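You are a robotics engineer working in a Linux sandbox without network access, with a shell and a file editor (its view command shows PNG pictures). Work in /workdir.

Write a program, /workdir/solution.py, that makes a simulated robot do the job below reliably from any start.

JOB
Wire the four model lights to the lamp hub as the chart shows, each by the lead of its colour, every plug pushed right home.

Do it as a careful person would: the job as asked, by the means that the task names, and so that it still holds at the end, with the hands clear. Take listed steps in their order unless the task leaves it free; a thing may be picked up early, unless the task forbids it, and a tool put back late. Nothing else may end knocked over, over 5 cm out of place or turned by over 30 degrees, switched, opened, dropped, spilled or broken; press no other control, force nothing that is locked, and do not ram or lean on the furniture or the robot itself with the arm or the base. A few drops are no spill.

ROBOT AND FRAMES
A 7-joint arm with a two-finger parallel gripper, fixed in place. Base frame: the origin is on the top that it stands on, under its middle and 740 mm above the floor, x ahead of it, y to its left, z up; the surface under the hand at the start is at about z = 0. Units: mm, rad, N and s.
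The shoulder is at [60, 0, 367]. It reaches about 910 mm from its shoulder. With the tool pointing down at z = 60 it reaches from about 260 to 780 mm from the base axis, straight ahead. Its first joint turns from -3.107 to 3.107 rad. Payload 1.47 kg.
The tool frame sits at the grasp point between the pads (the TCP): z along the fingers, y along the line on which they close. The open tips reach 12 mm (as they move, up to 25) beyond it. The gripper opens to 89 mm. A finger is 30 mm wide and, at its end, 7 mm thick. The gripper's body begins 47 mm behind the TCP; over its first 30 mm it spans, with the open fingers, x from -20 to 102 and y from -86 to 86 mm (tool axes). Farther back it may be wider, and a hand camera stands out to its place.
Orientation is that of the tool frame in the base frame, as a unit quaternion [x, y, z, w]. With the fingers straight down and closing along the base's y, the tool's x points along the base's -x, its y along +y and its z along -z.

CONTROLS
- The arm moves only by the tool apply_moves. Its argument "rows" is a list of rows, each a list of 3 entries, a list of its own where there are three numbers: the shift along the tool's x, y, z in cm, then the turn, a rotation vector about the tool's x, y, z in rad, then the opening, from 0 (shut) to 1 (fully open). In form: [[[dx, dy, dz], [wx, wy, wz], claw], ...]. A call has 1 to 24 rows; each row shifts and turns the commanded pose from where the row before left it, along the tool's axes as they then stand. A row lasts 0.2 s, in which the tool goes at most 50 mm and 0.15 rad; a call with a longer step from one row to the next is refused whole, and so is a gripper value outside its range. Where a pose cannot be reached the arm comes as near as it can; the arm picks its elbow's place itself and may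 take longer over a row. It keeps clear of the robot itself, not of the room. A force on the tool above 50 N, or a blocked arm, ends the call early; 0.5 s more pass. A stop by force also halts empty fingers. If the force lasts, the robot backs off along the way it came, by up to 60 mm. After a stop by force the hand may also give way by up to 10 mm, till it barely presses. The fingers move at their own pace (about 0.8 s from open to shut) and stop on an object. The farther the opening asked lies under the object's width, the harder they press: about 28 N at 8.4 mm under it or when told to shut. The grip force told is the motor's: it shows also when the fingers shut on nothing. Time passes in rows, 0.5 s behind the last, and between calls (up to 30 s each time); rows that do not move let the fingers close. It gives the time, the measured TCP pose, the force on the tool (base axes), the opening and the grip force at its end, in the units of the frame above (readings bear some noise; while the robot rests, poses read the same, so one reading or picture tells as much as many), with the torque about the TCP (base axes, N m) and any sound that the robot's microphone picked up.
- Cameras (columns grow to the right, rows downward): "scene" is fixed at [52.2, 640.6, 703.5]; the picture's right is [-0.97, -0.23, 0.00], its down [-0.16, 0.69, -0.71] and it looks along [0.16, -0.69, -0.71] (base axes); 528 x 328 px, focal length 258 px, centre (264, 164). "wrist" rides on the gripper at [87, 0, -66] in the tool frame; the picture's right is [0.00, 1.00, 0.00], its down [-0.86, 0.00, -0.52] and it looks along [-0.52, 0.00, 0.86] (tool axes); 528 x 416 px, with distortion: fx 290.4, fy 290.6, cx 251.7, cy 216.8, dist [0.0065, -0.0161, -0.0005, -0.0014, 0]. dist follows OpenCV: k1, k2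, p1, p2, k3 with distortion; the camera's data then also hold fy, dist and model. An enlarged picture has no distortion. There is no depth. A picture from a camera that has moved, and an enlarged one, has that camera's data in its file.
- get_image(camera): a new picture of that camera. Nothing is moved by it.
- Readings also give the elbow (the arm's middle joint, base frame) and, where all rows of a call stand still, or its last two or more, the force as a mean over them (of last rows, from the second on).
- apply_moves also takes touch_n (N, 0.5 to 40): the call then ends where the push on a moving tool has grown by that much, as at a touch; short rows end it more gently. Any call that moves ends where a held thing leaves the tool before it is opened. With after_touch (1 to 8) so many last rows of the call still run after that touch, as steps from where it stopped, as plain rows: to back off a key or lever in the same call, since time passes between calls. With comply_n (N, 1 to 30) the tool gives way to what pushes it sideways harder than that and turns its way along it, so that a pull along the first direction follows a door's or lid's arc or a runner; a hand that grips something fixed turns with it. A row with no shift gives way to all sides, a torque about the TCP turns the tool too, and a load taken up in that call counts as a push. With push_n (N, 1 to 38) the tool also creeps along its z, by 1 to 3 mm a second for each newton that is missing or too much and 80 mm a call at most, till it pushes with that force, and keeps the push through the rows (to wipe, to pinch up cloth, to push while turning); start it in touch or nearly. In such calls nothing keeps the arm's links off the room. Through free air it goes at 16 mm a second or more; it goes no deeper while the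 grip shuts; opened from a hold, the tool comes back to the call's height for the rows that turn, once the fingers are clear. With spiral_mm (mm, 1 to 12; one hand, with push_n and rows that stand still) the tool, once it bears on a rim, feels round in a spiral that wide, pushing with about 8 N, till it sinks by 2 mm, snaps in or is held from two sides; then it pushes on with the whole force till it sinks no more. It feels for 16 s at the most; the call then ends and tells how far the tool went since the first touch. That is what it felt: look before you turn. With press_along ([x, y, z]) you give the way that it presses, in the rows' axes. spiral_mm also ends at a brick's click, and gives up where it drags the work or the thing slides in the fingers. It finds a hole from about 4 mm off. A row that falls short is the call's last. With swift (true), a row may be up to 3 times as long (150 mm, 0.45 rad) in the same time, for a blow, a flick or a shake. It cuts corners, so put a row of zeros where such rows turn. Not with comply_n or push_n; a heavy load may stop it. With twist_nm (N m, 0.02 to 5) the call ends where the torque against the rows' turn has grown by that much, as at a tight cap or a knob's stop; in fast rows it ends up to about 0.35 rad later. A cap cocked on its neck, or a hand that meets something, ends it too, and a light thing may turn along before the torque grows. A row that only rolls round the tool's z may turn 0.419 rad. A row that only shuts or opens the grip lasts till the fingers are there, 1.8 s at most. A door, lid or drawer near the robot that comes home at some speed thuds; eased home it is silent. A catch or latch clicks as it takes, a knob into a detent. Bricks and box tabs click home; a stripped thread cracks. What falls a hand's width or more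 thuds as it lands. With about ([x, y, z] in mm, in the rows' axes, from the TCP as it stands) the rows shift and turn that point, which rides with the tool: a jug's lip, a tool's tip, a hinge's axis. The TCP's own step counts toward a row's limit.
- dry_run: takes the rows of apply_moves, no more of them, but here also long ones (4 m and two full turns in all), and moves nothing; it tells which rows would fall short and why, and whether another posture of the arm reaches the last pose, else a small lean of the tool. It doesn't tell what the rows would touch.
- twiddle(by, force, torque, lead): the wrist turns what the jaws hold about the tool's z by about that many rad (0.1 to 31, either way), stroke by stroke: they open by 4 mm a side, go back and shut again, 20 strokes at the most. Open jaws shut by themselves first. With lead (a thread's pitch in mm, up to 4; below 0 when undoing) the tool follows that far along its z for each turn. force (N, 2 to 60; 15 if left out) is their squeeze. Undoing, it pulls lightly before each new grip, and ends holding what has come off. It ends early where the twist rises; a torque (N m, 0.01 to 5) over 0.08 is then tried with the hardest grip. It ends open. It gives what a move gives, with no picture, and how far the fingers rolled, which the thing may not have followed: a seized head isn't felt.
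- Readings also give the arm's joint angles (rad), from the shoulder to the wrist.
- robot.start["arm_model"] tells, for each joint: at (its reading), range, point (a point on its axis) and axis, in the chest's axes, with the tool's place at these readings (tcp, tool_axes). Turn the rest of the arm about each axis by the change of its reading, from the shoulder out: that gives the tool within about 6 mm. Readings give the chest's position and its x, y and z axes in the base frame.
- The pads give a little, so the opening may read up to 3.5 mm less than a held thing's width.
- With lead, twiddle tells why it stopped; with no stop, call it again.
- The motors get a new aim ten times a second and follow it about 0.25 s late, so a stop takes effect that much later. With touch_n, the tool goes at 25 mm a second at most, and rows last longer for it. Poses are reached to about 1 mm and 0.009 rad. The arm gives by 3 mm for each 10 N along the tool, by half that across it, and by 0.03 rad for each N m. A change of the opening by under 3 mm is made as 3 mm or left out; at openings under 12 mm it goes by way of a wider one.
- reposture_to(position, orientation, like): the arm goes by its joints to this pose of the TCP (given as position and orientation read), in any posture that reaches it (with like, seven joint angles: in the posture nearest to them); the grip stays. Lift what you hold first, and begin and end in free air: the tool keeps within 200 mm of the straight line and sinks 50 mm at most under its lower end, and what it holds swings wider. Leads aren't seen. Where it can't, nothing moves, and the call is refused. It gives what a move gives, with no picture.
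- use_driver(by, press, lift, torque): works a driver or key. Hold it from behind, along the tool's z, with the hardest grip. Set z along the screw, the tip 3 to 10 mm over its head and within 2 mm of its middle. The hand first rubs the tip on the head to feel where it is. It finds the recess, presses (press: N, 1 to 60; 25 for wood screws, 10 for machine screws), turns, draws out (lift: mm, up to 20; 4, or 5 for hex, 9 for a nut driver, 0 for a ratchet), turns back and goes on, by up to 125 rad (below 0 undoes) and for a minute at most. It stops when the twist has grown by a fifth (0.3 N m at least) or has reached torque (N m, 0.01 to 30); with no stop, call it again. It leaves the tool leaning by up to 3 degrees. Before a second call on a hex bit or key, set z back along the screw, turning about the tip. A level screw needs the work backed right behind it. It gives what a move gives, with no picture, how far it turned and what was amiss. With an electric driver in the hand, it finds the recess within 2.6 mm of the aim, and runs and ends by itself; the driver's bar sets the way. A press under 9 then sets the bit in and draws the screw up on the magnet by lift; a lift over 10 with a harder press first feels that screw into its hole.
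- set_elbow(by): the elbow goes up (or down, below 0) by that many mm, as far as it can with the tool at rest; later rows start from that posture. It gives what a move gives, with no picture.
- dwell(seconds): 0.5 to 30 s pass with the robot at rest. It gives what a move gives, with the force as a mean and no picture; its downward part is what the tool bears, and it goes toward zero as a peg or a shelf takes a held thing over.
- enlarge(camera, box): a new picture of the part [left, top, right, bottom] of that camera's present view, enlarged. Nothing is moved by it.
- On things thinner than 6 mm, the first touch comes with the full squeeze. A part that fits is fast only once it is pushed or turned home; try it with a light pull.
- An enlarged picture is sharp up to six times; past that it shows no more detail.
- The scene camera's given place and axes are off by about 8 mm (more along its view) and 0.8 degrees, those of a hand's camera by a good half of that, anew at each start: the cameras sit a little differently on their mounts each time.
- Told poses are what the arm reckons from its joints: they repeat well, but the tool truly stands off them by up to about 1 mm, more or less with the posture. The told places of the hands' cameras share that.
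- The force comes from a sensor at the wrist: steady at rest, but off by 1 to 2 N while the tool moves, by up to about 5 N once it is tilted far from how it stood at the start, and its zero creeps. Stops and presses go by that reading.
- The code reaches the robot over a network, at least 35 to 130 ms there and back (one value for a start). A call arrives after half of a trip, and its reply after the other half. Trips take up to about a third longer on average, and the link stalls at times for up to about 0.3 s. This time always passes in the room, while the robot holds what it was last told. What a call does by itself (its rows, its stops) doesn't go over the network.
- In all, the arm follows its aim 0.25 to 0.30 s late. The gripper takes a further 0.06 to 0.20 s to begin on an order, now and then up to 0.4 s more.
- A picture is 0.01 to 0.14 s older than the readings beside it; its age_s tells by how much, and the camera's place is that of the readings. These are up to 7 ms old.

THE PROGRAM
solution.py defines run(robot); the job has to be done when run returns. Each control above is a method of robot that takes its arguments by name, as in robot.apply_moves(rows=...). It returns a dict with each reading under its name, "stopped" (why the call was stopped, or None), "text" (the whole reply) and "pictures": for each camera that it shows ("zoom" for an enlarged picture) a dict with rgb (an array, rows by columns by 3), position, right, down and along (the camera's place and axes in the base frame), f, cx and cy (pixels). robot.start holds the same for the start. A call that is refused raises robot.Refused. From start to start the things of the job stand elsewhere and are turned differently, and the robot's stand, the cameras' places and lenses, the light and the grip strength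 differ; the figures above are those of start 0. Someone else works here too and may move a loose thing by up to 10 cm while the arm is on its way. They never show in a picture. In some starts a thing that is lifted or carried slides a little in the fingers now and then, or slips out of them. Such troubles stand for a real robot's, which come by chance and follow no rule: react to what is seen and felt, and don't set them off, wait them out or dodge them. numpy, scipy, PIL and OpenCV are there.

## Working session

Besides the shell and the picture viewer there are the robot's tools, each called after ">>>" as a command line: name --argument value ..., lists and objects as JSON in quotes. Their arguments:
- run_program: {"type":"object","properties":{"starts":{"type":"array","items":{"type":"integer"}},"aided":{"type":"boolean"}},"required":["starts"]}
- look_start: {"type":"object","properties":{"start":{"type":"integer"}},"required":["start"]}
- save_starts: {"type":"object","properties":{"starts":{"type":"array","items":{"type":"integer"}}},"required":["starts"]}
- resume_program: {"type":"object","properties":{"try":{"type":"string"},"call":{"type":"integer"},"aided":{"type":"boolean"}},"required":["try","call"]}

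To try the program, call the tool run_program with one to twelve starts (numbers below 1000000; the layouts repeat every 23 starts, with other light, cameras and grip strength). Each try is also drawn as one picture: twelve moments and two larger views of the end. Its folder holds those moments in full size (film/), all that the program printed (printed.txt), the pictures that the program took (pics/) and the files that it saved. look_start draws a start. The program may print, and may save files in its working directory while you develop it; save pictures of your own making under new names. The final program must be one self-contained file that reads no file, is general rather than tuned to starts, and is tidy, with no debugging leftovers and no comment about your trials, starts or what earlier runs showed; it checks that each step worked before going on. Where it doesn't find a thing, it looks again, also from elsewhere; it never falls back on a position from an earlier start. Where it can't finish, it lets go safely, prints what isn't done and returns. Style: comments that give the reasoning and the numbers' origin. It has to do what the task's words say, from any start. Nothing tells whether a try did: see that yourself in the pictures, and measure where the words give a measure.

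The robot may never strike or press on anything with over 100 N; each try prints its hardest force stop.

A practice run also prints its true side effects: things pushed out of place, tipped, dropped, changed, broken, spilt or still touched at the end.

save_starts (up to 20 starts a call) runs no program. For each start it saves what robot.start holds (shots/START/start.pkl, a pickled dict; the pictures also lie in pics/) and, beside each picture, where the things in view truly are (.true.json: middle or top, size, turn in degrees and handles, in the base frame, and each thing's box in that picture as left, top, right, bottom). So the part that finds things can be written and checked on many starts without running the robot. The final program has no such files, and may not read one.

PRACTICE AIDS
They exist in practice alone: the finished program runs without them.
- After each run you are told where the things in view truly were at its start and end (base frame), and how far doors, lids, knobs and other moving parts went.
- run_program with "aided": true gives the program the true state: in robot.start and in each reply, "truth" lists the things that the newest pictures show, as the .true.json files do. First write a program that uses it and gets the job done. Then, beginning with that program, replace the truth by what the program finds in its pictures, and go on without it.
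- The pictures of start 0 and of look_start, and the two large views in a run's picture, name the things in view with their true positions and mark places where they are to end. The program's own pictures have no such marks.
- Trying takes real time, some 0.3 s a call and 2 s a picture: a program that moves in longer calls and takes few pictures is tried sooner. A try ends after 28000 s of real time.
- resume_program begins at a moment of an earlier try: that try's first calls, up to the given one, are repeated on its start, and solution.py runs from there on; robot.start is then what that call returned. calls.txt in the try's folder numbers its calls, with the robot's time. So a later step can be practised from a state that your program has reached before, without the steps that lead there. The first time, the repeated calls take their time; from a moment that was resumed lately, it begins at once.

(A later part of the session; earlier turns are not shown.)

```bash
cd /workdir && ls && cat mk.sh && wc -l src/*.py && cat src/a_head.py src/b_pic.py src/c_arm.py
```

```text
__pycache__
dev
fits.pkl
log.txt
mk.sh
mont.py
pics
runs
shots
solution.py
src
start0
v
cd /workdir; cat src/*.py dev/dbg.py $1 > solution.py; python3 -m py_compile solution.py && wc -l solution.py
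   73 src/a_head.py
  105 src/b_pic.py
  210 src/c_arm.py
  108 src/d_sockets.py
   53 src/e_chart.py
  145 src/f_plugs.py
   90 src/g_bench.py
  178 src/h_plan.py
  482 src/i_job.py
 1444 total
"""Wire four model lights to the lamp hub as the chart shows.

The plugs lie flat and the sockets face up, so each plug has to be turned by
90 degrees in the hand's pitch: it is taken with the hand leaning far over
behind it, and stands upright once the hand leans the other way.  A plug that
the hand cannot lean over is first moved to a better place, gripped from above.

Everything is found with the wrist camera, whose mounting error is fitted from
several views of the sockets.  Lengths are in mm, angles in rad, forces in N.
"""
import collections
import contextlib
import itertools

import cv2
import numpy as np
from scipy.optimize import least_squares, linear_sum_assignment
from scipy.spatial import cKDTree
from scipy.spatial.transform import Rotation

UP = np.array([0.0, 0.0, 1.0])
DEG = np.pi / 180

# The parts, as measured in enlarged pictures.
SOCKET_Z = 28.0          # top of the hub and of the lights' bases
SOCKET_RADIUS = 9.0      # the disc round each hole
PORT_PITCH = 40.0
LABEL_AHEAD = 28.0       # a light's label, in front of its socket
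CHART_BEHIND = 105.0     # the chart's foot lies at least this far behind the sockets
CHART_LEAN = 20 * DEG
TABLE_AHEAD = 270.0      # the table's edge, in front of the sockets
PLUG_HALF = 6.5          # the body is 13 mm square ...
BODY_LENGTH = 26.0       # ... and this long; a plug's origin is the middle of its front
EDGE_RADIUS = 2.0
PIN_LENGTH = 9.0
BOOT_LENGTH = 11.0
BOOT_RADII = (4.25, 2.5)
CORD_RADIUS = 1.6

# The robot.
FULL_OPENING = 88.8
CAMERA_TILT = 31 * DEG   # the lean at which the wrist camera looks straight down
LEVER = 300.0            # mm that weigh as much as one rad in the kinematics
HIGH = 360.0             # a change of posture may sink 50 mm and must still clear the 265 mm chart


class Trouble(Exception):
    """A step did not work; the caller tries again or gives up."""


def unit(v):
    return np.asarray(v, float) / np.linalg.norm(v)


def heading(angle):
    """Level unit vector(s) at that angle from the base's x."""
    angle = np.asarray(angle, float)
    return np.stack([np.cos(angle), np.sin(angle), np.zeros_like(angle)], -1)


def bearing(v):
    v = np.asarray(v, float)
    return np.arctan2(v[..., 1], v[..., 0])


def wrapped(angle):
    return (angle + np.pi) % (2 * np.pi) - np.pi


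def at_height(point, z):
    return np.array([point[0], point[1], z], float)


# --------------------------------------------------------------------------
# Pictures
# --------------------------------------------------------------------------

class Picture:
    """A wrist picture with its camera's geometry.

    `mount` corrects the told pose of the camera (shift and rotation vector in
    the camera's own axes); `gains` make the grey table neutral.
    """

    def __init__(self, data, mount=np.zeros(6), gains=np.ones(3)):
        self.data = data
        self.rgb = (np.asarray(data["rgb"], np.float32) * gains).astype(np.float32)
        self.f = np.array([data["f"], data.get("fy", data["f"])], float)
        self.centre = np.array([data["cx"], data["cy"]], float)
        self.dist = np.array(data.get("dist", np.zeros(5)), float)
        self.remount(mount)

    def remount(self, mount):
        told = np.column_stack([self.data[k] for k in ("right", "down", "along")])
        self.eye = np.asarray(self.data["position"], float) + told @ mount[:3]
        self.axes = told @ Rotation.from_rotvec(mount[3:]).as_matrix()

    def project(self, points):
        d = (np.asarray(points, float) - self.eye) @ self.axes
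        xy = d[..., :2] / np.maximum(d[..., 2:], 1e-3)
        xy = np.clip(xy, -2, 2)      # far outside the picture the lens model folds back
        x, y = xy[..., 0], xy[..., 1]
        k1, k2, p1, p2, k3 = self.dist
        r = np.minimum(x * x + y * y, 2.0)
        radial = 1 + r * (k1 + r * (k2 + r * k3))
        xy = np.stack([x * radial + 2 * p1 * x * y + p2 * (r + 2 * x * x),
                       y * radial + 2 * p2 * x * y + p1 * (r + 2 * y * y)], -1)
        return self.centre + self.f * xy

    def rays(self, pixels):
        camera = np.array([[self.f[0], 0, self.centre[0]], [0, self.f[1], self.centre[1]], [0, 0, 1]])
        pixels = np.asarray(pixels, float)
        xy = cv2.undistortPoints(pixels.reshape(-1, 1, 2), camera, self.dist).reshape(pixels.shape)
        return np.concatenate([xy, np.ones_like(xy[..., :1])], -1) @ self.axes.T

    def on_plane(self, pixels, point, normal=UP):
        rays = self.rays(pixels)
        return self.eye + rays * ((point - self.eye) @ normal / (rays @ normal))[..., None]

    def scale(self, point):
        """Pixels per mm at that point."""
        return self.f[0] / ((np.asarray(point) - self.eye) @ self.axes[:, 2])

    def inside(self, pixels, margin=0):
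        height, width = self.rgb.shape[:2]
        return ((pixels >= margin) & (pixels <= np.array([width, height]) - 1 - margin)).all(-1)

    def sample(self, pixels, layer=None):
        """Values at a 2-D array of pixel places; zero outside the picture."""
        return cv2.remap(self.rgb if layer is None else layer, np.asarray(pixels, np.float32), None,
                         cv2.INTER_LINEAR)

    def flatten(self, grid, step, layer=None):
        """The picture as it lies on a grid of points, `step` apart."""
        layer = self.rgb if layer is None else layer
        shrink = self.scale(grid[grid.shape[0] // 2, grid.shape[1] // 2]) * step
        if shrink > 1.5:
            layer = cv2.GaussianBlur(layer, (0, 0), 0.4 * shrink)
        return self.sample(self.project(grid), layer)


def plane_grid(middle, half_width, half_height, step, right=(1, 0, 0), down=(0, 1, 0)):
    cols = np.arange(-round(half_width / step), round(half_width / step) + 1) * step
    rows = np.arange(-round(half_height / step), round(half_height / step) + 1) * step
    return middle + cols[None, :, None] * np.array(right) + rows[:, None, None] * np.array(down)


def grey_gains(rgb):
    """Channel gains that take the cast off the table, the commonest pale thing in an overview."""
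    pixels = np.asarray(rgb, float).reshape(-1, 3)
    top = pixels.max(1)
    pale = (np.ptp(pixels, axis=1) < 0.25 * top) & (top > 0.6 * np.median(top)) & (top < 250)
    tint = np.median(pixels[pale] / pixels[pale].mean(1, keepdims=True), 0)
    return 1 / tint


def hue_saturation_value(rgb):
    return cv2.split(cv2.cvtColor(rgb, cv2.COLOR_RGB2HSV))


def ring_mean(layer, inner, outer):
    """Mean of a layer over a ring (radii in pixels) round every pixel."""
    span = np.arange(-int(outer), int(outer) + 1)
    radius = np.hypot(*np.meshgrid(span, span))
    kernel = ((radius >= inner) & (radius <= outer)).astype(np.float32)
    return cv2.filter2D(layer.astype(np.float32), -1, kernel / kernel.sum())


def peaks(score, least, apart):
    """Row and column of the local maxima above `least`, the best first."""
    top = cv2.dilate(score, np.ones((2 * apart + 1, 2 * apart + 1), np.uint8))
    found = []
    for place in sorted(map(tuple, np.argwhere((score >= top) & (score > least))), key=lambda p: -score[p]):
        if all(np.hypot(place[0] - r, place[1] - c) > apart for r, c in found):
            found.append(place)
    return found


# --------------------------------------------------------------------------
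# The arm.  A pose is (x, y, z, yaw, lean): the fingers always close along a
# level line, the camera side faces `yaw`, and `lean` tips the fingers that way.
# --------------------------------------------------------------------------

def tool_axes(pose):
    pose = np.asarray(pose, float)
    ahead, cos, sin = heading(pose[..., 3]), np.cos(pose[..., 4:]), np.sin(pose[..., 4:])
    x, z = ahead * cos + UP * sin, ahead * sin - UP * cos
    return np.stack([x, np.cross(z, x), z], -1)


def rotation_vector(matrix):
    return Rotation.from_matrix(matrix).as_rotvec()


def pose_with(in_tool, place, yaw, lean):
    """The pose(s) that bring a point of the hand to `place`."""
    place = np.asarray(place, float)
    shape = np.broadcast_shapes(place.shape[:-1], np.shape(yaw), np.shape(lean))
    pose = np.zeros(shape + (5,))
    pose[..., 3], pose[..., 4] = yaw, lean
    pose[..., :3] = place - (tool_axes(pose) @ np.asarray(in_tool, float)[..., None])[..., 0]
    return pose


def shifted(pose, by):
    return pose + np.concatenate([by, np.zeros(np.shape(by)[:-1] + (2,))], -1)


def in_steps(start, waypoints, mm, rad):
    """Poses along straight pieces, at most that far apart (also for a batch of paths)."""
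    for end in waypoints:
        change = end - start
        count = max(np.linalg.norm(change[..., :3], axis=-1).max() / mm,
                    np.linalg.norm(change[..., 3:], axis=-1).max() / rad, 1)
        for part in np.linspace(0, 1, int(np.ceil(count)) + 1)[1:]:
            yield start + part * change
        start = end


class Chain:
    """The arm's kinematics, for many postures at once."""

    def __init__(self, start):
        model, chest = start["arm_model"], np.array(start["chest position"], float)
        self.points = np.array(model["point"]) + chest
        self.axes = np.array([unit(axis) for axis in model["axis"]])
        self.cross = np.cross(np.eye(3), self.axes[:, None])
        self.zero = np.array(model["at"], float)
        self.tcp = np.array(model["tcp"]) + chest
        self.tool = Rotation.from_matrix(np.array(model["tool_axes"]).T).as_matrix()
        self.low, self.high = np.array(model["range"], float).T

    def forward(self, q):
        """TCP, tool axes, and a point and direction of each joint's axis."""
        turn, shift = np.broadcast_to(np.eye(3), (len(q), 3, 3)), np.zeros((len(q), 3))
        points, axes = np.empty((2, len(q), 7, 3))
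        for j, angle in enumerate((q - self.zero).T[..., None, None]):
            points[:, j], axes[:, j] = turn @ self.points[j] + shift, turn @ self.axes[j]
            cross = self.cross[j]
            turn = turn @ (np.eye(3) + np.sin(angle) * cross + (1 - np.cos(angle)) * (cross @ cross))
            shift = points[:, j] - turn @ self.points[j]
        return turn @ self.tcp + shift, turn @ self.tool, points, axes

    def toward(self, q, pose, third=None):
        """The least change of the joints toward a pose, as the robot's controller takes it,
        and the miss before it.  `third` asks for an angle of joint 3, which swings the elbow."""
        tcp, tool, points, axes = self.forward(q)
        turn = rotation_vector(tool_axes(pose) @ tool.transpose(0, 2, 1))
        miss = np.hstack([(pose[..., :3] - tcp) / LEVER, turn])
        jacobian = np.concatenate([np.cross(axes, tcp[:, None] - points) / LEVER, axes], -1)
        if third is not None:
            miss = np.column_stack([miss, third - q[:, 2]])
            jacobian = np.concatenate([jacobian, np.broadcast_to(np.eye(7)[:, 2:3], (len(q), 7, 1))], -1)
        normal = jacobian.transpose(0, 2, 1) @ jacobian + 2e-4 * np.eye(miss.shape[1])
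        change = (jacobian @ np.linalg.solve(normal, miss[..., None]))[..., 0]
        change *= 0.4 / np.maximum(np.abs(change).max(1, keepdims=True), 0.4)
        return change, LEVER * np.linalg.norm(miss[:, :6], axis=1)

    def margin(self, q):
        return np.minimum(q - self.low, self.high - q).min(-1)

    def postures(self, pose, thirds=(0, -0.4, 0.4, -0.8, 0.8)):
        """Elbow-up postures that reach a pose, the least swung first."""
        thirds = np.array(thirds, float)
        azimuth = bearing(pose[:3] - self.points[0])
        q = np.tile([azimuth, 0, 0, 1.5, 0, 1.5, wrapped(azimuth - pose[3])], (len(thirds), 1))
        for _ in range(40):
            change, miss = self.toward(q, pose, thirds)
            q = q + change
        q[:, 6] = wrapped(q[:, 6])
        return q[(miss < 0.5) & (self.margin(q) > 0.05)]


class Arm:
    """Moves and pictures."""

    def __init__(self, robot):
        self.robot = robot
        self.chain = Chain(robot.start)
        self.mount, self.gains = np.zeros(6), np.ones(3)
        self.yaw, self.opening = 0.0, FULL_OPENING
        self.note(robot.start)
        self.lens = dict(robot.start["pictures"]["wrist"])
        self.camera_place = self.axes.T @ (np.array(self.lens["position"]) - self.tcp)
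        self.camera_axes = {k: self.axes.T @ np.array(self.lens[k]) for k in ("right", "down", "along")}

    def note(self, reply):
        self.reply = reply
        self.tcp = np.array(reply["position"], float)
        self.axes = Rotation.from_quat(reply["orientation"]).as_matrix()
        self.force = np.array(reply["ft_force"], float)
        self.width = reply["gripper_width"]
        self.joints = np.array(reply["joint angles"], float)
        self.yaw += wrapped(bearing(self.axes[:, 1]) + np.pi / 2 - self.yaw)
        lean = np.arctan2(self.axes[:, 2] @ heading(self.yaw), -self.axes[2, 2])
        self.pose = np.array([*self.tcp, self.yaw, lean])
        return reply

    def row(self, shift=(0, 0, 0), turn=(0, 0, 0)):
        return [[float(v) / 10 for v in shift], [float(v) for v in turn], self.opening / FULL_OPENING]

    def rows(self, poses):
        rows, tcp, axes = [], self.tcp, self.axes
        for pose in poses:
            rows.append(self.row(axes.T @ (pose[:3] - tcp), rotation_vector(axes.T @ tool_axes(pose))))
            tcp, axes = pose[:3], tool_axes(pose)
        return rows

    def can_follow(self, waypoints):
        """Ask the robot, which also keeps clear of its own body, whether a path is in reach."""
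        try:
            rows = self.rows(in_steps(self.pose, waypoints, 150, 0.6))
            return "would fall short" not in self.robot.dry_run(rows=rows)["text"]
        except self.robot.Refused:
            return False

    def move(self, *waypoints, step=40.0, **options):
        """Go through the waypoints; False if something stopped the arm."""
        poses = list(in_steps(self.pose, waypoints, step, min(0.13, step / 200)))
        poses.append(poses[-1])      # a row at rest lets the arm settle
        for first in range(0, len(poses), 24):
            part = poses[first:first + 24]
            rows, self.yaw = self.rows(part), part[-1][3]
            if self.note(self.robot.apply_moves(rows=rows, **options))["stopped"]:
                return False
            if np.linalg.norm(self.tcp - part[-1][:3]) > 8 or np.abs(self.axes - tool_axes(part[-1])).max() > 0.06:
                raise Trouble("the arm fell short of a pose")
        return True

    def go(self, *waypoints, **options):
        """A move that should meet nothing."""
        if not self.move(*waypoints, **options):
            raise Trouble(f"a move was {self.reply['stopped'].split(';')[0]}")

    def nudge(self, shift, turn=np.zeros(3)):
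        """Shift and turn the commanded pose, which under load lies beyond the measured one."""
        self.note(self.robot.apply_moves(rows=[self.row(self.axes.T @ shift / 2, self.axes.T @ turn / 2)] * 2))

    def grip(self, opening):
        self.opening = float(opening)
        self.note(self.robot.apply_moves(rows=[self.row()]))

    def rest(self, seconds=0.5):
        self.note(self.robot.dwell(seconds=seconds))

    def fly(self, pose, posture=None):
        """Take the empty hand to a high pose, by the joints."""
        if posture is None:
            postures = self.chain.postures(pose)
            if not len(postures):
                raise Trouble("a pose is out of reach")
            posture = postures[0]
        if self.tcp[2] < HIGH - 5:
            with contextlib.suppress(Trouble):      # as high as the arm gets in this posture
                self.go(shifted(self.pose, (HIGH - self.tcp[2]) * UP))
        self.yaw = pose[3]      # yaw is counted on past a half turn, so that routes say which way round
        try:
            self.note(self.robot.reposture_to(
                position=pose[:3].tolist(), like=posture.tolist(),
                orientation=Rotation.from_matrix(tool_axes(pose)).as_quat().tolist()))
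        except self.robot.Refused as refusal:
            raise Trouble(f"a change of posture was refused: {refusal}")
        self.rest()

    def viewpoint(self, target, distance, yaw, lean):
        """The pose from which the camera sees `target` in the middle of its picture."""
        return pose_with(self.camera_place + distance * self.camera_axes["along"], target, yaw, lean)

    def outlook(self):
        """The camera's present geometry, without taking a picture."""
        told = {k: self.axes @ axis for k, axis in self.camera_axes.items()}
        return Picture({**self.lens, **told, "position": self.tcp + self.axes @ self.camera_place}, self.mount)

    def look(self, points=None, border=0.0):
        """A wrist picture; with `points`, one enlarged to show them and `border` mm round them."""
        if points is None:
            data = self.robot.get_image(camera="wrist")["pictures"]["wrist"]
        else:
            view, points = self.outlook(), np.reshape(points, (-1, 3))
            pixels, size = view.project(points), np.array(view.rgb.shape[1::-1])
            need = np.ptp(pixels, axis=0) + 2 * border * view.scale(points).max()
            box = size * np.clip((need / size).max(), 1 / 6, 1)
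            corner = np.clip((pixels.min(0) + pixels.max(0) - box) / 2, 0, size - box)
            box = [int(v) for v in (*corner, *(corner + box))]
            data = self.robot.enlarge(camera="wrist", box=box)["pictures"]["zoom"]
        return Picture(data, self.mount, self.gains)
```

```bash
cd /workdir && cat src/i_job.py
```

```text
# --------------------------------------------------------------------------
# The job
# --------------------------------------------------------------------------

STRADDLE = 24.0      # the opening for going over a plug
PUSH = 26.0          # a plug begins to slide in the fingers at about 27 N
LYING_THERE = (0.5, 15, 15, 1, 0.005)    # a fit's spread for a plug whose height and lean are known
RIGID = (0.05, 3, 10, 0.005, 0.002)      # ... and for one whose distance and lean are known
# Places for a grip from above, behind the plug's front, with their costs: from the whole body to the boot or pin alone.
GRIPS = {13: 0.0, 3: 0.3, 24: 0.3, -7: 0.8, 34: 0.8, 43: 1.8, -17: 2.2}

# A plug on the table: its pose, whether the hand can lean over it untouched, and its grips from above, the best first.
Loose = collections.namedtuple("Loose", "plug free grips")


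def high_view(arm, target, yaw, lean):
    """A pose at the safe height from which the camera looks at the target."""
    near, far = (arm.viewpoint(target, distance, yaw, lean) for distance in (0, 1))
    return arm.viewpoint(target, (HIGH - near[2]) / (far[2] - near[2]), yaw, lean)


def find_row(arm):
    """Look down on the table from several places until the hub and the lights beside it are seen."""
    for azimuth, radius in ((20, 500), (0, 450), (50, 500), (-30, 500), (85, 450), (-65, 450)):
        try:
            arm.fly(arm.viewpoint(radius * heading(azimuth * DEG), 600, (azimuth + 90) * DEG, CAMERA_TILT))
        except Trouble:
            continue
        picture = arm.look()
        arm.gains = grey_gains(picture.data["rgb"])
        picture = Picture(picture.data, arm.mount, arm.gains)
        ports = find_ports(picture)
        if ports is not None:
            square = np.cross(unit(ports[-1] - ports[0]), UP)
            counts = [len(find_lights(picture, side * square)) for side in (1, -1)]
            if counts[0] != counts[1]:
                yield ports.mean(0), square if counts[0] > counts[1] else -square


def survey(arm, hub, front):
    """Measure the sockets and the camera's mounting, and read the chart.
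    Gives the bench, and for each port its lead's hue and the number of its light's socket."""
    yaw, right = bearing(front), np.cross(UP, front)
    arm.fly(high_view(arm, hub + 20 * front, yaw, CAMERA_TILT))
    pictures = [arm.look()]
    ports, lights = find_ports(pictures[0]), find_lights(pictures[0], front)
    if ports is None or len(lights) != len(ports):
        raise Trouble("not all the sockets are in view")
    sockets = np.array([*sorted(ports, key=right.dot), *sorted(lights, key=right.dot)])
    labels = [arm.look(socket + 10 * front, 45) for socket in sockets[4:]]
    # Turns about two axes tell the camera's offset from the sockets' places.
    for turn, lean in ((0, 0), (50, 20), (0, -15), (-90, 5), (180, 31), (180, 55)):
        pose = high_view(arm, hub, yaw + turn * DEG, lean * DEG)
        if len(arm.chain.postures(pose)):
            arm.fly(pose)
            pictures.append(arm.look())
    arm.mount, sockets = calibrate(pictures + labels, sockets, arm.mount)
    bench = Bench(sockets, heading(bearing(sockets[3] - sockets[0]) - np.pi / 2))
    names = [label_print(picture, socket, bench.front) for picture, socket in zip(labels, sockets[4:])]
    arm.fly(arm.viewpoint(bench.spot(0, -170, 220), 430, yaw, -14 * DEG))
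    hues, lights = read_chart(arm.look(bench.spot(np.array([-330, 330]), -160, 130)), bench.hub, bench.front, names)
    return bench, hues, 4 + lights


class Hand:
    """Takes, moves and inserts single plugs."""

    def __init__(self, arm, bench, hues):
        self.arm, self.bench, self.hues = arm, bench, hues
        self.aim_error = 0.0      # along the camera's view, as felt at the last sockets
        self.way_back = []        # poses that lead a held plug back to where it lay

    def holding(self):
        return self.arm.opening == 0 and self.arm.width > 4

    def carry(self, *waypoints):
        """Move a held plug, slowly enough to stop if its cord catches."""
        for pose in waypoints:
            self.way_back.append(self.arm.pose)
            self.arm.go(pose, step=25, touch_n=8)
            if not self.holding():
                raise Trouble("the plug slipped out of the fingers")

    def withdraw(self):
        """Part the fingers, draw back along them and rise toward the open middle of the table."""
        arm = self.arm
        arm.grip(STRADDLE)
        back = shifted(arm.pose, -30 * arm.axes[:, 2] + 10 * UP)
        high = np.r_[at_height((back[:3] + self.bench.spot(0, 100)) / 2, HIGH), back[3], back[4] / 2]
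        with contextlib.suppress(Trouble):
            arm.go(back, step=15)
            arm.go(shifted(back, 70 * UP), high)

    def give_up(self):
        """Put a held plug back where it lay, and get clear."""
        arm = self.arm
        if self.holding():
            for pose in [*self.way_back[:0:-1], shifted(self.way_back[0], 10 * UP)]:
                with contextlib.suppress(Trouble):
                    arm.move(pose, step=25)
            with contextlib.suppress(Trouble):
                arm.move(self.way_back[0], step=2, touch_n=3)
        if arm.tcp[2] < HIGH - 5:
            self.withdraw()

    # ---- from the table

    def approach(self, hue, plug, posture, flip, near_pose):
        """Come down on a plug and measure it from two places; `near_pose` gives the second from its pose.
        Gives the plug and the share of its outline that was seen."""
        arm, bench, views = self.arm, self.bench, []
        arm.grip(STRADDLE)
        arm.fly(high_over(beside(bench, plug, flip)), posture)
        for place in (lambda plug: beside(bench, plug, flip), near_pose):
            arm.go(place(plug))
            picture = arm.look(middle_of(plug), 45)
            # Someone may have moved the lead while the arm was on its way.
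            found = [p for p in spot_plugs(picture, hue, self.hues, middle_of(plug), 55) if abs(wrapped(p[3] - plug[3])) < 0.5]
            if not found:
                raise Trouble("the plug is no longer where it was")
            guess = min(found, key=lambda p: np.linalg.norm(p[:2] - plug[:2]))
            guess[3] = plug[3] + wrapped(guess[3] - plug[3])
            plug, _ = fit_plug(picture, hue, guess, LYING_THERE)
            views.append((picture, middle_of(plug)))
        # A plug whose cord rests on something is tilted.  From the side that looks like a turn; from above it does not.
        tilted, _ = fit_plug(views[0][0], hue, plug_at(views[0][1], *plug[3:]), (0.5, 15, 15, 0.002, 0.3))
        crossing = least_squares(lambda place: np.concatenate(
            [(view.project(place) - view.project(middle)) * view.scale(place) for view, middle in views]), middle_of(plug)).x
        plug, share = fit_plug(picture, hue, plug_at(crossing, plug[3], tilted[4]), LYING_THERE)
        log("found", plug[:3].round(1), np.degrees(plug[3:]).round(1), round(share, 2), round(_, 2))
        return plug, share

    def on_table(self, plug, within):
        return abs(plug[2] - self.bench.table - PLUG_HALF) < within and abs(plug[4] - LYING) < 16 * DEG

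    def flat(self, plug):
        return np.array([*plug[:2], self.bench.table + PLUG_HALF, plug[3], LYING])

    def move_plug(self, hue, plug, back, posture, flip, goal):
        """Take a plug from above, that far behind its front, and set it down in another pose."""
        arm = self.arm
        plug, share = self.approach(hue, plug, posture, flip, lambda p: shifted(from_above(p, flip), 70 * UP))
        if share < 0.25 or not -5 < plug[2] < 80:
            raise Trouble("the plug is not clearly seen")
        grasp = from_above(np.r_[self.flat(plug)[:4], plug[4]] if self.on_table(plug, 5) else plug, flip, back)
        arm.move(shifted(grasp, 40 * UP), shifted(grasp, 15 * UP), step=8, touch_n=4)
        if arm.reply["stopped"] or not arm.move(grasp, step=3, touch_n=4) and arm.tcp[2] > grasp[2] + 3:
            raise Trouble("a finger came down on something")
        arm.grip(0)
        self.way_back = [arm.pose]
        if not 4 < arm.width < 14.5:      # the pin, the boot or the body, and no cord beside it
            raise Trouble(f"the fingers shut to {arm.width:.1f} mm, not on a plug")
        down = from_above(goal, flip, back)
        self.carry(*way_to_move(self.bench, arm.pose, down))
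        self.way_back = [down]
        arm.move(shifted(down, -3 * UP), step=2, touch_n=2)
        self.withdraw()

    def take(self, hue, plug, posture, lean):
        """Grip a lying plug with the hand leaning over it; gives the hold."""
        arm = self.arm
        plug, share = self.approach(hue, plug, posture, 0, lambda p: leaning_over(p, lean, 41))
        if share < 0.5 or not self.on_table(plug, 4.5):
            raise Trouble("the plug is not seen to lie on the table")
        if not arm.move(leaning_over(self.flat(plug), lean, 18), leaning_over(self.flat(plug), lean, 6),
                        step=8, touch_n=4):
            raise Trouble("a finger came down on something")
        # The table, felt with the heel, tells the plug's distance better than a picture does.
        if arm.move(leaning_over(self.flat(plug), lean, -4), step=0.8, touch_n=2):
            raise Trouble("the table was not felt")
        table = (arm.tcp + arm.axes @ HEEL)[2]
        if table > self.bench.table + 2.6:      # the heel stands on a cord, and can grip above it
            table -= 2 * CORD_RADIUS
        arm.go(shifted(arm.pose, 1.0 * UP))
        arm.grip(0)
        self.way_back = [arm.pose]
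        if not 10.5 < arm.width < 14.5:
            raise Trouble(f"the fingers shut to {arm.width:.1f} mm, not on a plug")
        # The fingers have centred the plug; it may have slid along between them.
        middle = arm.tcp + (plug[:3] - arm.tcp) @ heading(arm.yaw) * heading(arm.yaw)
        tilt = (plug[4] - LYING) * (abs(plug[4] - LYING) > 3 * DEG)      # less is within the error of the views
        guess = np.r_[middle[:2], table + PLUG_HALF + max(BODY_LENGTH * np.sin(tilt), 0), arm.yaw, LYING + tilt]
        picture = arm.look(middle_of(guess), 28)
        plug, share = max((fit_plug(picture, hue, shifted(guess, slide * heading(arm.yaw)), RIGID)
                           for slide in (0, -5, 5)), key=lambda fit: fit[1])
        hold = hold_of(arm.pose, plug)
        log("hold", round(table, 1), arm.width, (tool_axes(guess).T @ (plug[:3] - guess[:3])).round(1), hold[0].round(1), np.degrees(hold[1]).round(1), round(share, 2))
        if share < 0.5 or not well_held(hold):
            raise Trouble("the plug is badly held")
        return hold

    # ---- into the socket

    def sight(self, hue, number, hold, yaw):
        """Come down toward a socket, measuring it and the held plug with the same camera pose,
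        so that the arm's and the camera's errors drop out.  Gives the socket, the hold, and the
        hues of the cords that lie on the socket; those that only pass in front of it shift with the view."""
        arm, socket, sightings, covers = self.arm, self.bench.sockets[number], [], []
        for height in (80, 45, 20):
            self.carry(pose_with(hold[0], socket + height * UP, yaw, -hold[1]))
            held = np.r_[arm.tcp + arm.axes @ hold[0], arm.yaw, arm.pose[4] + hold[1]]
            picture = arm.look(socket, 20) if height > 20 else arm.look([socket, along_plug(held, -32)], 12)
            pixel = socket_pixel(picture, socket, number < 4, 6)
            if pixel is not None:
                sightings.append((picture, pixel))
            colours = picture.sample(picture.project(plane_grid(socket + CORD_RADIUS * UP, 8, 8, 1)))
            covers.append([np.mean(lead_layer(colours, other) > 0.2) for other in self.hues])
        # The survey, good to a millimetre or two, stands in for views that a cord spoils.
        found = least_squares(lambda place: np.concatenate(
            [(p.project(place) - pixel) / p.scale(place) / 0.15 for p, pixel in sightings] + [place - socket]), socket).x
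        plug, share = fit_plug(picture, hue, held, RIGID)
        log("sight", (found - socket).round(1), len(sightings), (tool_axes(held).T @ (plug[:3] - held[:3])).round(1), round(share, 2))
        if share < 0.4 or abs(plug[2] - held[2]) > 1.5:      # it has slid in the fingers
            plug, share = fit_plug(picture, hue, held, (0.5, 1, 5, 0.01, 0.03), (8, 4, 2.5, 1.5, 1))
            log("SLID", (tool_axes(held).T @ (plug[:3] - held[:3])).round(1), np.degrees(plug[4]).round(1), round(share, 2))
        hold = hold_of(arm.pose, plug)
        if share < 0.35 or not well_held(hold):
            raise Trouble("the plug has shifted in the fingers")
        log("covers", np.array(covers).T.round(2).tolist()) if np.max(covers) > 0.05 else None
        return found, hold, [other for other, cover in zip(self.hues, np.min(covers[1:], 0)) if cover > 0.1]

    def sweep(self, socket, hold, yaw, way):
        """Brush a cord off a socket with the pin, toward the back or (`way` 1) the front."""
        low = socket + (PIN_LENGTH + 1.5) * UP
        first, last = (low + reach * self.bench.front for reach in (25, -12)[::-way])
        self.carry(*(pose_with(hold[0], place, yaw, -hold[1])
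                     for place in (socket + 60 * UP, first + 50 * UP, first, last, last + 50 * UP)))

    def press(self, socket, travel, most):
        """Push straight down until a plug snaps home, `travel` mm from here, with at most about `most` N.
        Gives whether the pin is in the hole, and whether it snapped.

        Under load the arm gives sideways, by half as much as upward, and would jam the pin:
        so every step also steers against the side force (the arm gives about 0.6 mm for each
        newton) and against the tilt.  A stiff plug is also twisted to and fro, which eases its friction."""
        arm, trace = self.arm, []
        rest, start, straight = arm.force, arm.tcp, arm.axes
        force, shifts, tilts = np.zeros((3, 3))
        twist, stalls, touched, snapped, entered = 0.0, 0, None, False, True
        for _ in range(45):
            turn = (np.copysign(4 * DEG, -twist) - twist) * (force[2] > 16 and not snapped) * UP
            shift = (0.6 * at_height(force, 0) * (force[2] > 1.5) + np.cross(turn, arm.tcp - socket)
                     - min(2, 0.6 * (most - force[2])) * UP)
            tilt = 0.7 * rotation_vector(straight @ arm.axes.T)
            arm.nudge(shift, tilt + turn)
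            shifts, tilts, twist = shifts + shift, tilts + tilt, twist + turn[2]
            straight = Rotation.from_rotvec(turn).as_matrix() @ straight
            force, gap = arm.force - rest, travel + (arm.tcp - start)[2]
            stalls += force[2] > most - 3
            trace.append("%.1f:%.0f/%.0f%s" % (gap, force[2], np.hypot(*force[:2]), "S" * ("snap" in arm.reply["text"])))
            if touched is None and force[2] > 2:
                touched = gap
            if force[2] > 13 and gap > PIN_LENGTH - 2 and touched - gap < 1.3:
                entered = False
            if not entered or snapped and (force[2] > 15 or gap < 0) or stalls > 5 or gap < -5:
                break
            snapped |= "snap" in arm.reply["text"]      # one more step follows the snap
        log("press", *trace)
        snapped |= "snap" in arm.reply["text"]
        arm.nudge(arm.tcp - start - shifts, -tilts)      # unload, or the arm would jump when the fingers part
        return entered, snapped

    def bring(self, hue, number, errand, hold):
        """Bring a held plug over a socket on which no cord lies; gives the socket, the hold and the yaw."""
        arm, bench = self.arm, self.bench
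        costs, _, yaws = plan_insertion(arm.chain, bench, arm.joints[None], arm.pose, hold, errand)
        yaws = yaws[costs < UNSAFE]
        for yaw in yaws[:6]:
            way = way_to_socket(bench, arm.pose, hold, errand, yaw)
            if arm.can_follow(way):
                break
            log("dry run refused", np.degrees(yaw).round())
        else:
            raise Trouble("no safe way to the socket was found")
        log("insert", costs[0].round(2), np.degrees([arm.yaw, yaw, bearing(errand.other - errand.socket)]).round())
        self.carry(*way[:-1])
        for way in (-1, 1, -1, 1):
            socket, hold, cords = self.sight(hue, number, hold, yaw)
            if not cords:
                return socket, hold, yaw
            # The plug's own cord hangs down behind it, and swings aside when the hand turns.
            yaws = [other for other in yaws if 25 * DEG < abs(other - yaw) < np.pi]
            if cords == [hue] and yaws:
                self.carry(pose_with(hold[0], socket + CARRY * UP, yaw, -hold[1]))
                yaw = yaws[0]
            else:
                self.sweep(socket, hold, yaw, way)
            log("CORD", cords, np.degrees(yaw).round())
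        raise Trouble("a cord lies on the socket")

    def insert(self, socket, hold, yaw):
        """Push a held plug into the socket under it; gives whether it snapped."""
        arm = self.arm
        # The hole takes the round pin from 1.3 mm off, and the picture is least sure along its view.
        for along, across in ((0, 0), (1.6, 0), (-1.6, 0), (3.2, 0), (-3.2, 0), (0.8, 1.5), (0.8, -1.5),
                              (-0.8, 1.5), (-0.8, -1.5), (4.8, 0), (-4.8, 0)):
            aim = socket + (self.aim_error + along) * heading(yaw) + across * heading(yaw + np.pi / 2)
            hover = pose_with(hold[0], aim + (PIN_LENGTH + 2.5) * UP, yaw, -hold[1])
            arm.go(shifted(arm.pose, max(hover[2] - arm.tcp[2], 0) * UP), hover, step=8)
            arm.go(hover)
            entered, snapped = self.press(socket, PIN_LENGTH + 2.5, PUSH)
            if entered:
                self.aim_error += 0.6 * along
                return snapped
        raise Trouble("the pin did not find the hole")

    def see_home(self, hue, socket, snapped):
        """Let go of a plug in a socket and look whether it is right home; if not, push it there."""
        arm = self.arm
        yaw, lean = arm.pose[3:]
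        for _ in range(3):
            arm.grip(STRADDLE)
            arm.go(shifted(arm.pose, -45 * arm.axes[:, 2]), step=15)
            picture = arm.look(socket + 15 * UP, 28)
            plug, share = max((fit_plug(picture, hue, np.r_[socket + gap * UP, yaw, 0], (0.3, 2, 10, 0.1, 0.03))
                               for gap in (0, 4.5)), key=lambda fit: fit[1])
            gap = plug[2] - socket[2]
            log("seated", (plug[:3] - socket).round(1), round(share, 2), snapped)
            if share < 0.5 and not snapped:
                raise Trouble("the plug does not stand in the socket")
            if gap < 1.5 and share >= 0.5 or snapped and (gap < 2.5 or share < 0.7):
                return
            # On the ledge round the boot the fingers can push harder than their grip holds.
            ledge = pose_with(TOE, at_height(plug, plug[2] + BODY_LENGTH + 3), yaw, lean)
            arm.go(shifted(ledge, 20 * UP), ledge, step=10)
            arm.grip(2 * BOOT_RADII[0] + 0.5)
            _, snapped = self.press(socket, min(gap, PIN_LENGTH - 5) + 3, 42)
        raise Trouble("the plug would not go home")


class Wiring:
    """Keeps track of the eight ends, and finds a plug for each."""

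    def __init__(self, arm, bench, hues, lights):
        self.arm, self.bench, self.hues, self.lights = arm, bench, hues, lights
        self.hand = Hand(arm, bench, hues)
        self.standing = set()      # sockets with a plug in them ...
        self.home = set()          # ... and those where it is right home
        # One lead is finished before the next is begun, so that the loose one lies on top of the others;
        # the inner lights go first, so that no finished lead lies over a light's empty socket.
        leads = np.argsort(np.linalg.norm(bench.sockets[lights] - bench.hub, axis=1))
        self.ends = [(lead, number) for lead in leads for number in (lead, lights[lead])]

    def views(self, ahead):
        """Pictures of the table from high up: from the middle, and as long as more are asked for, from the sides."""
        arm, bench = self.arm, self.bench
        arm.grip(FULL_OPENING)
        for across, shift, turn in ((0, 0, 0), (0, -90, 0), (150, 0, -60), (-150, 0, 60), (0, -90, 180)):
            try:
                arm.fly(high_view(arm, bench.spot(across, ahead + shift, SOCKET_Z),
                                  bearing(bench.front) + turn * DEG, CAMERA_TILT))
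            except Trouble:
                continue
            yield arm.look()

    def loose_plugs(self, picture, lead):
        """The lying plugs of a lead, each confirmed in an enlarged picture."""
        bench, hue, found = self.bench, self.hues[lead], []
        wanted = sum(n not in self.standing for n in (lead, self.lights[lead]))
        for guess in spot_plugs(picture, hue, self.hues, bench.spot(0, 100, PLUG_HALF), 450):
            middle = middle_of(guess)
            seated = any(np.linalg.norm(np.cross(unit(middle - picture.eye), bench.sockets[n] + 15 * UP - picture.eye)) < 16
                         for n in self.standing)
            if seated or bench.ahead(middle) < -CHART_BEHIND or len(found) == wanted:
                continue
            close = self.arm.look(middle, 55)
            plug, share = fit_plug(close, hue, guess, (3, 15, 15, 1, 0.1))
            if share > 0.5:
                crowding = np.array([self.crowding(close, plug, lead, back) for back in GRIPS])
                room = np.array([bench.hand_clearance(from_above(plug, 0, back)[None])[0] for back in GRIPS])
                costs = list(GRIPS.values()) + 20 * crowding + risk_cost(shortfall(room, 8))
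                grips = [back for cost, back in sorted(zip(costs, GRIPS)) if cost < UNSAFE]
                found.append(Loose(plug, self.crowding(close, plug, lead, 24) < 0.02, grips))
                log("loose", plug[:3].round(), np.degrees(plug[3:]).round(), round(share, 2), found[-1].free, costs.round(1))
        return found

    def crowding(self, picture, plug, lead, back):
        """The share of the fingers' place, that far behind a plug's front, on which other things of a lead lie."""
        place = plane_grid(along_plug(plug, -back) - 3 * UP, 16, 21, 1, heading(plug[3]), heading(plug[3] + np.pi / 2))
        colours = picture.sample(picture.project(place))
        layers = [lead_layer(colours, hue) > 0.15 for hue in self.hues]
        layers[lead][7:-7] = False      # the plug itself, seen from aslant
        return np.any(layers, 0).mean()

    def litter(self, picture, plug, lead):
        """Points of the table covered by leads, except for the end that is about to be moved."""
        grid = plane_grid(self.bench.spot(0, 130, 3), 420, 130, 2, self.bench.right, self.bench.front)
        points = [self.bench.sockets]
        for n, hue in enumerate(self.hues):
            covered = grid[picture.sample(picture.project(grid), lead_layer(picture.rgb, hue)) > 0.08]
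            if n == lead:
                covered = covered[np.linalg.norm(covered - along_plug(plug, -45), axis=1) > 60]
            points.append(covered)
        return np.vstack(points)

    def fetch(self, lead, number, attempt):
        """Get a plug of the lead into the hand; gives the errand and the hold.
        Every other attempt moves the plug first, each time by another grip."""
        chain, bench, hand, hue = self.arm.chain, self.bench, self.hand, self.hues[lead]
        tether = [bench.sockets[n] for n in (lead, self.lights[lead]) if n in self.standing]
        for moves in range(4):
            for picture in self.views(110):
                found = self.loose_plugs(picture, lead)
                if found:
                    break
            else:
                raise Trouble("no loose plug of the lead is in view")
            # The end near the row goes first: left for later, the cord would push it against the hub.
            found.sort(key=lambda loose: bench.ahead(loose.plug) + 100 * (not loose.free) + 1000 * (not loose.grips))
            if attempt // 2 % 2:
                found.reverse()
            errands = [Errand(bench.sockets[number], (tether or [loose.plug[:3]])[0], bool(tether)) for loose in found[::-1]]
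            plans = [(*plan_taking(chain, bench, hand.flat(loose.plug), errand), loose.plug, errand)
                     for loose, errand in zip(found[:moves + 1], errands) if loose.free or moves > 1]
            cost, posture, lean, plug, errand = min(plans, key=lambda plan: plan[0], default=(UNSAFE,) * 5)
            log("plan", np.array([p[0] for p in plans]).round(1), round(lean / DEG) if cost < UNSAFE else None)
            if cost < 6 + 2 * moves and (moves or attempt % 2 == 0):
                return errand, hand.take(hue, hand.flat(plug), posture, lean)
            plug, _, grips = found[0]
            if not grips:
                raise Trouble("the fingers have no room beside the plug")
            back = grips[attempt // 2 % len(grips)]
            hand.move_plug(hue, plug, back, *plan_moving(chain, bench, plug, back, self.litter(picture, plug, lead), errands[0]))
        raise Trouble("the plug does not stay where the hand can lean over it")

    def plug_in(self, lead, number, attempt):
        hand, hue = self.hand, self.hues[lead]
        socket, hold, yaw = hand.bring(hue, number, *self.fetch(lead, number, attempt))
        snapped = hand.insert(socket, hold, yaw)
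        self.standing.add(number)
        self.bench.add(socket, 8, -8, 8, SOCKET_Z + BODY_LENGTH + BOOT_LENGTH)
        hand.see_home(hue, socket, snapped)
        self.home.add(number)
        hand.withdraw()

    def check(self):
        """Forget the sockets in which no view shows a plug of the right colour."""
        unseen = set(self.standing)
        for picture in self.views(20):
            for lead, number in self.ends:
                body = self.bench.sockets[number] + plane_grid(15 * UP, 3, 8, 1, self.bench.right, UP)
                seen = np.mean(lead_layer(picture.sample(picture.project(body)), self.hues[lead]) > 0.15)
                log("check", number, round(seen, 2))
                if seen > 0.5:
                    unseen.discard(number)
            if not unseen:
                return
        self.standing -= unseen
        self.home -= unseen

    def wire(self):
        """Gives the ends that are not done.  One that fails twice waits till the others are out of its way."""
        for first in range(0, 8, 2):
            for lead, number in self.ends:
                for attempt in (first, first + 1):
                    if number not in self.standing:
                        checkpoint(self, lead, number)
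                        try:
                            self.plug_in(lead, number, attempt)
                        except Trouble as trouble:
                            log("TROUBLE", lead, number, trouble)
                            self.arm.look()
                            self.hand.give_up()
            self.check()
            if len(self.standing) == len(self.ends):
                break
        return [end for end in self.ends if end[1] not in self.home]


def run(robot):
    arm = Arm(robot)
    for hub, front in find_row(arm):
        try:
            bench, hues, lights = survey(arm, hub, front)
        except Trouble as trouble:
            print(f"Looking again: {trouble}.")
            continue
        save(arm, bench, hues, lights)
        for lead, number in Wiring(arm, bench, hues, lights).wire():
            print(f"Not done: the lead of port {lead + 1} is not home in {'the hub' if number == lead else 'its light'}.")
        return
    print("Not done: nothing is wired, as the hub, the lights and the chart were not all made out.")
```

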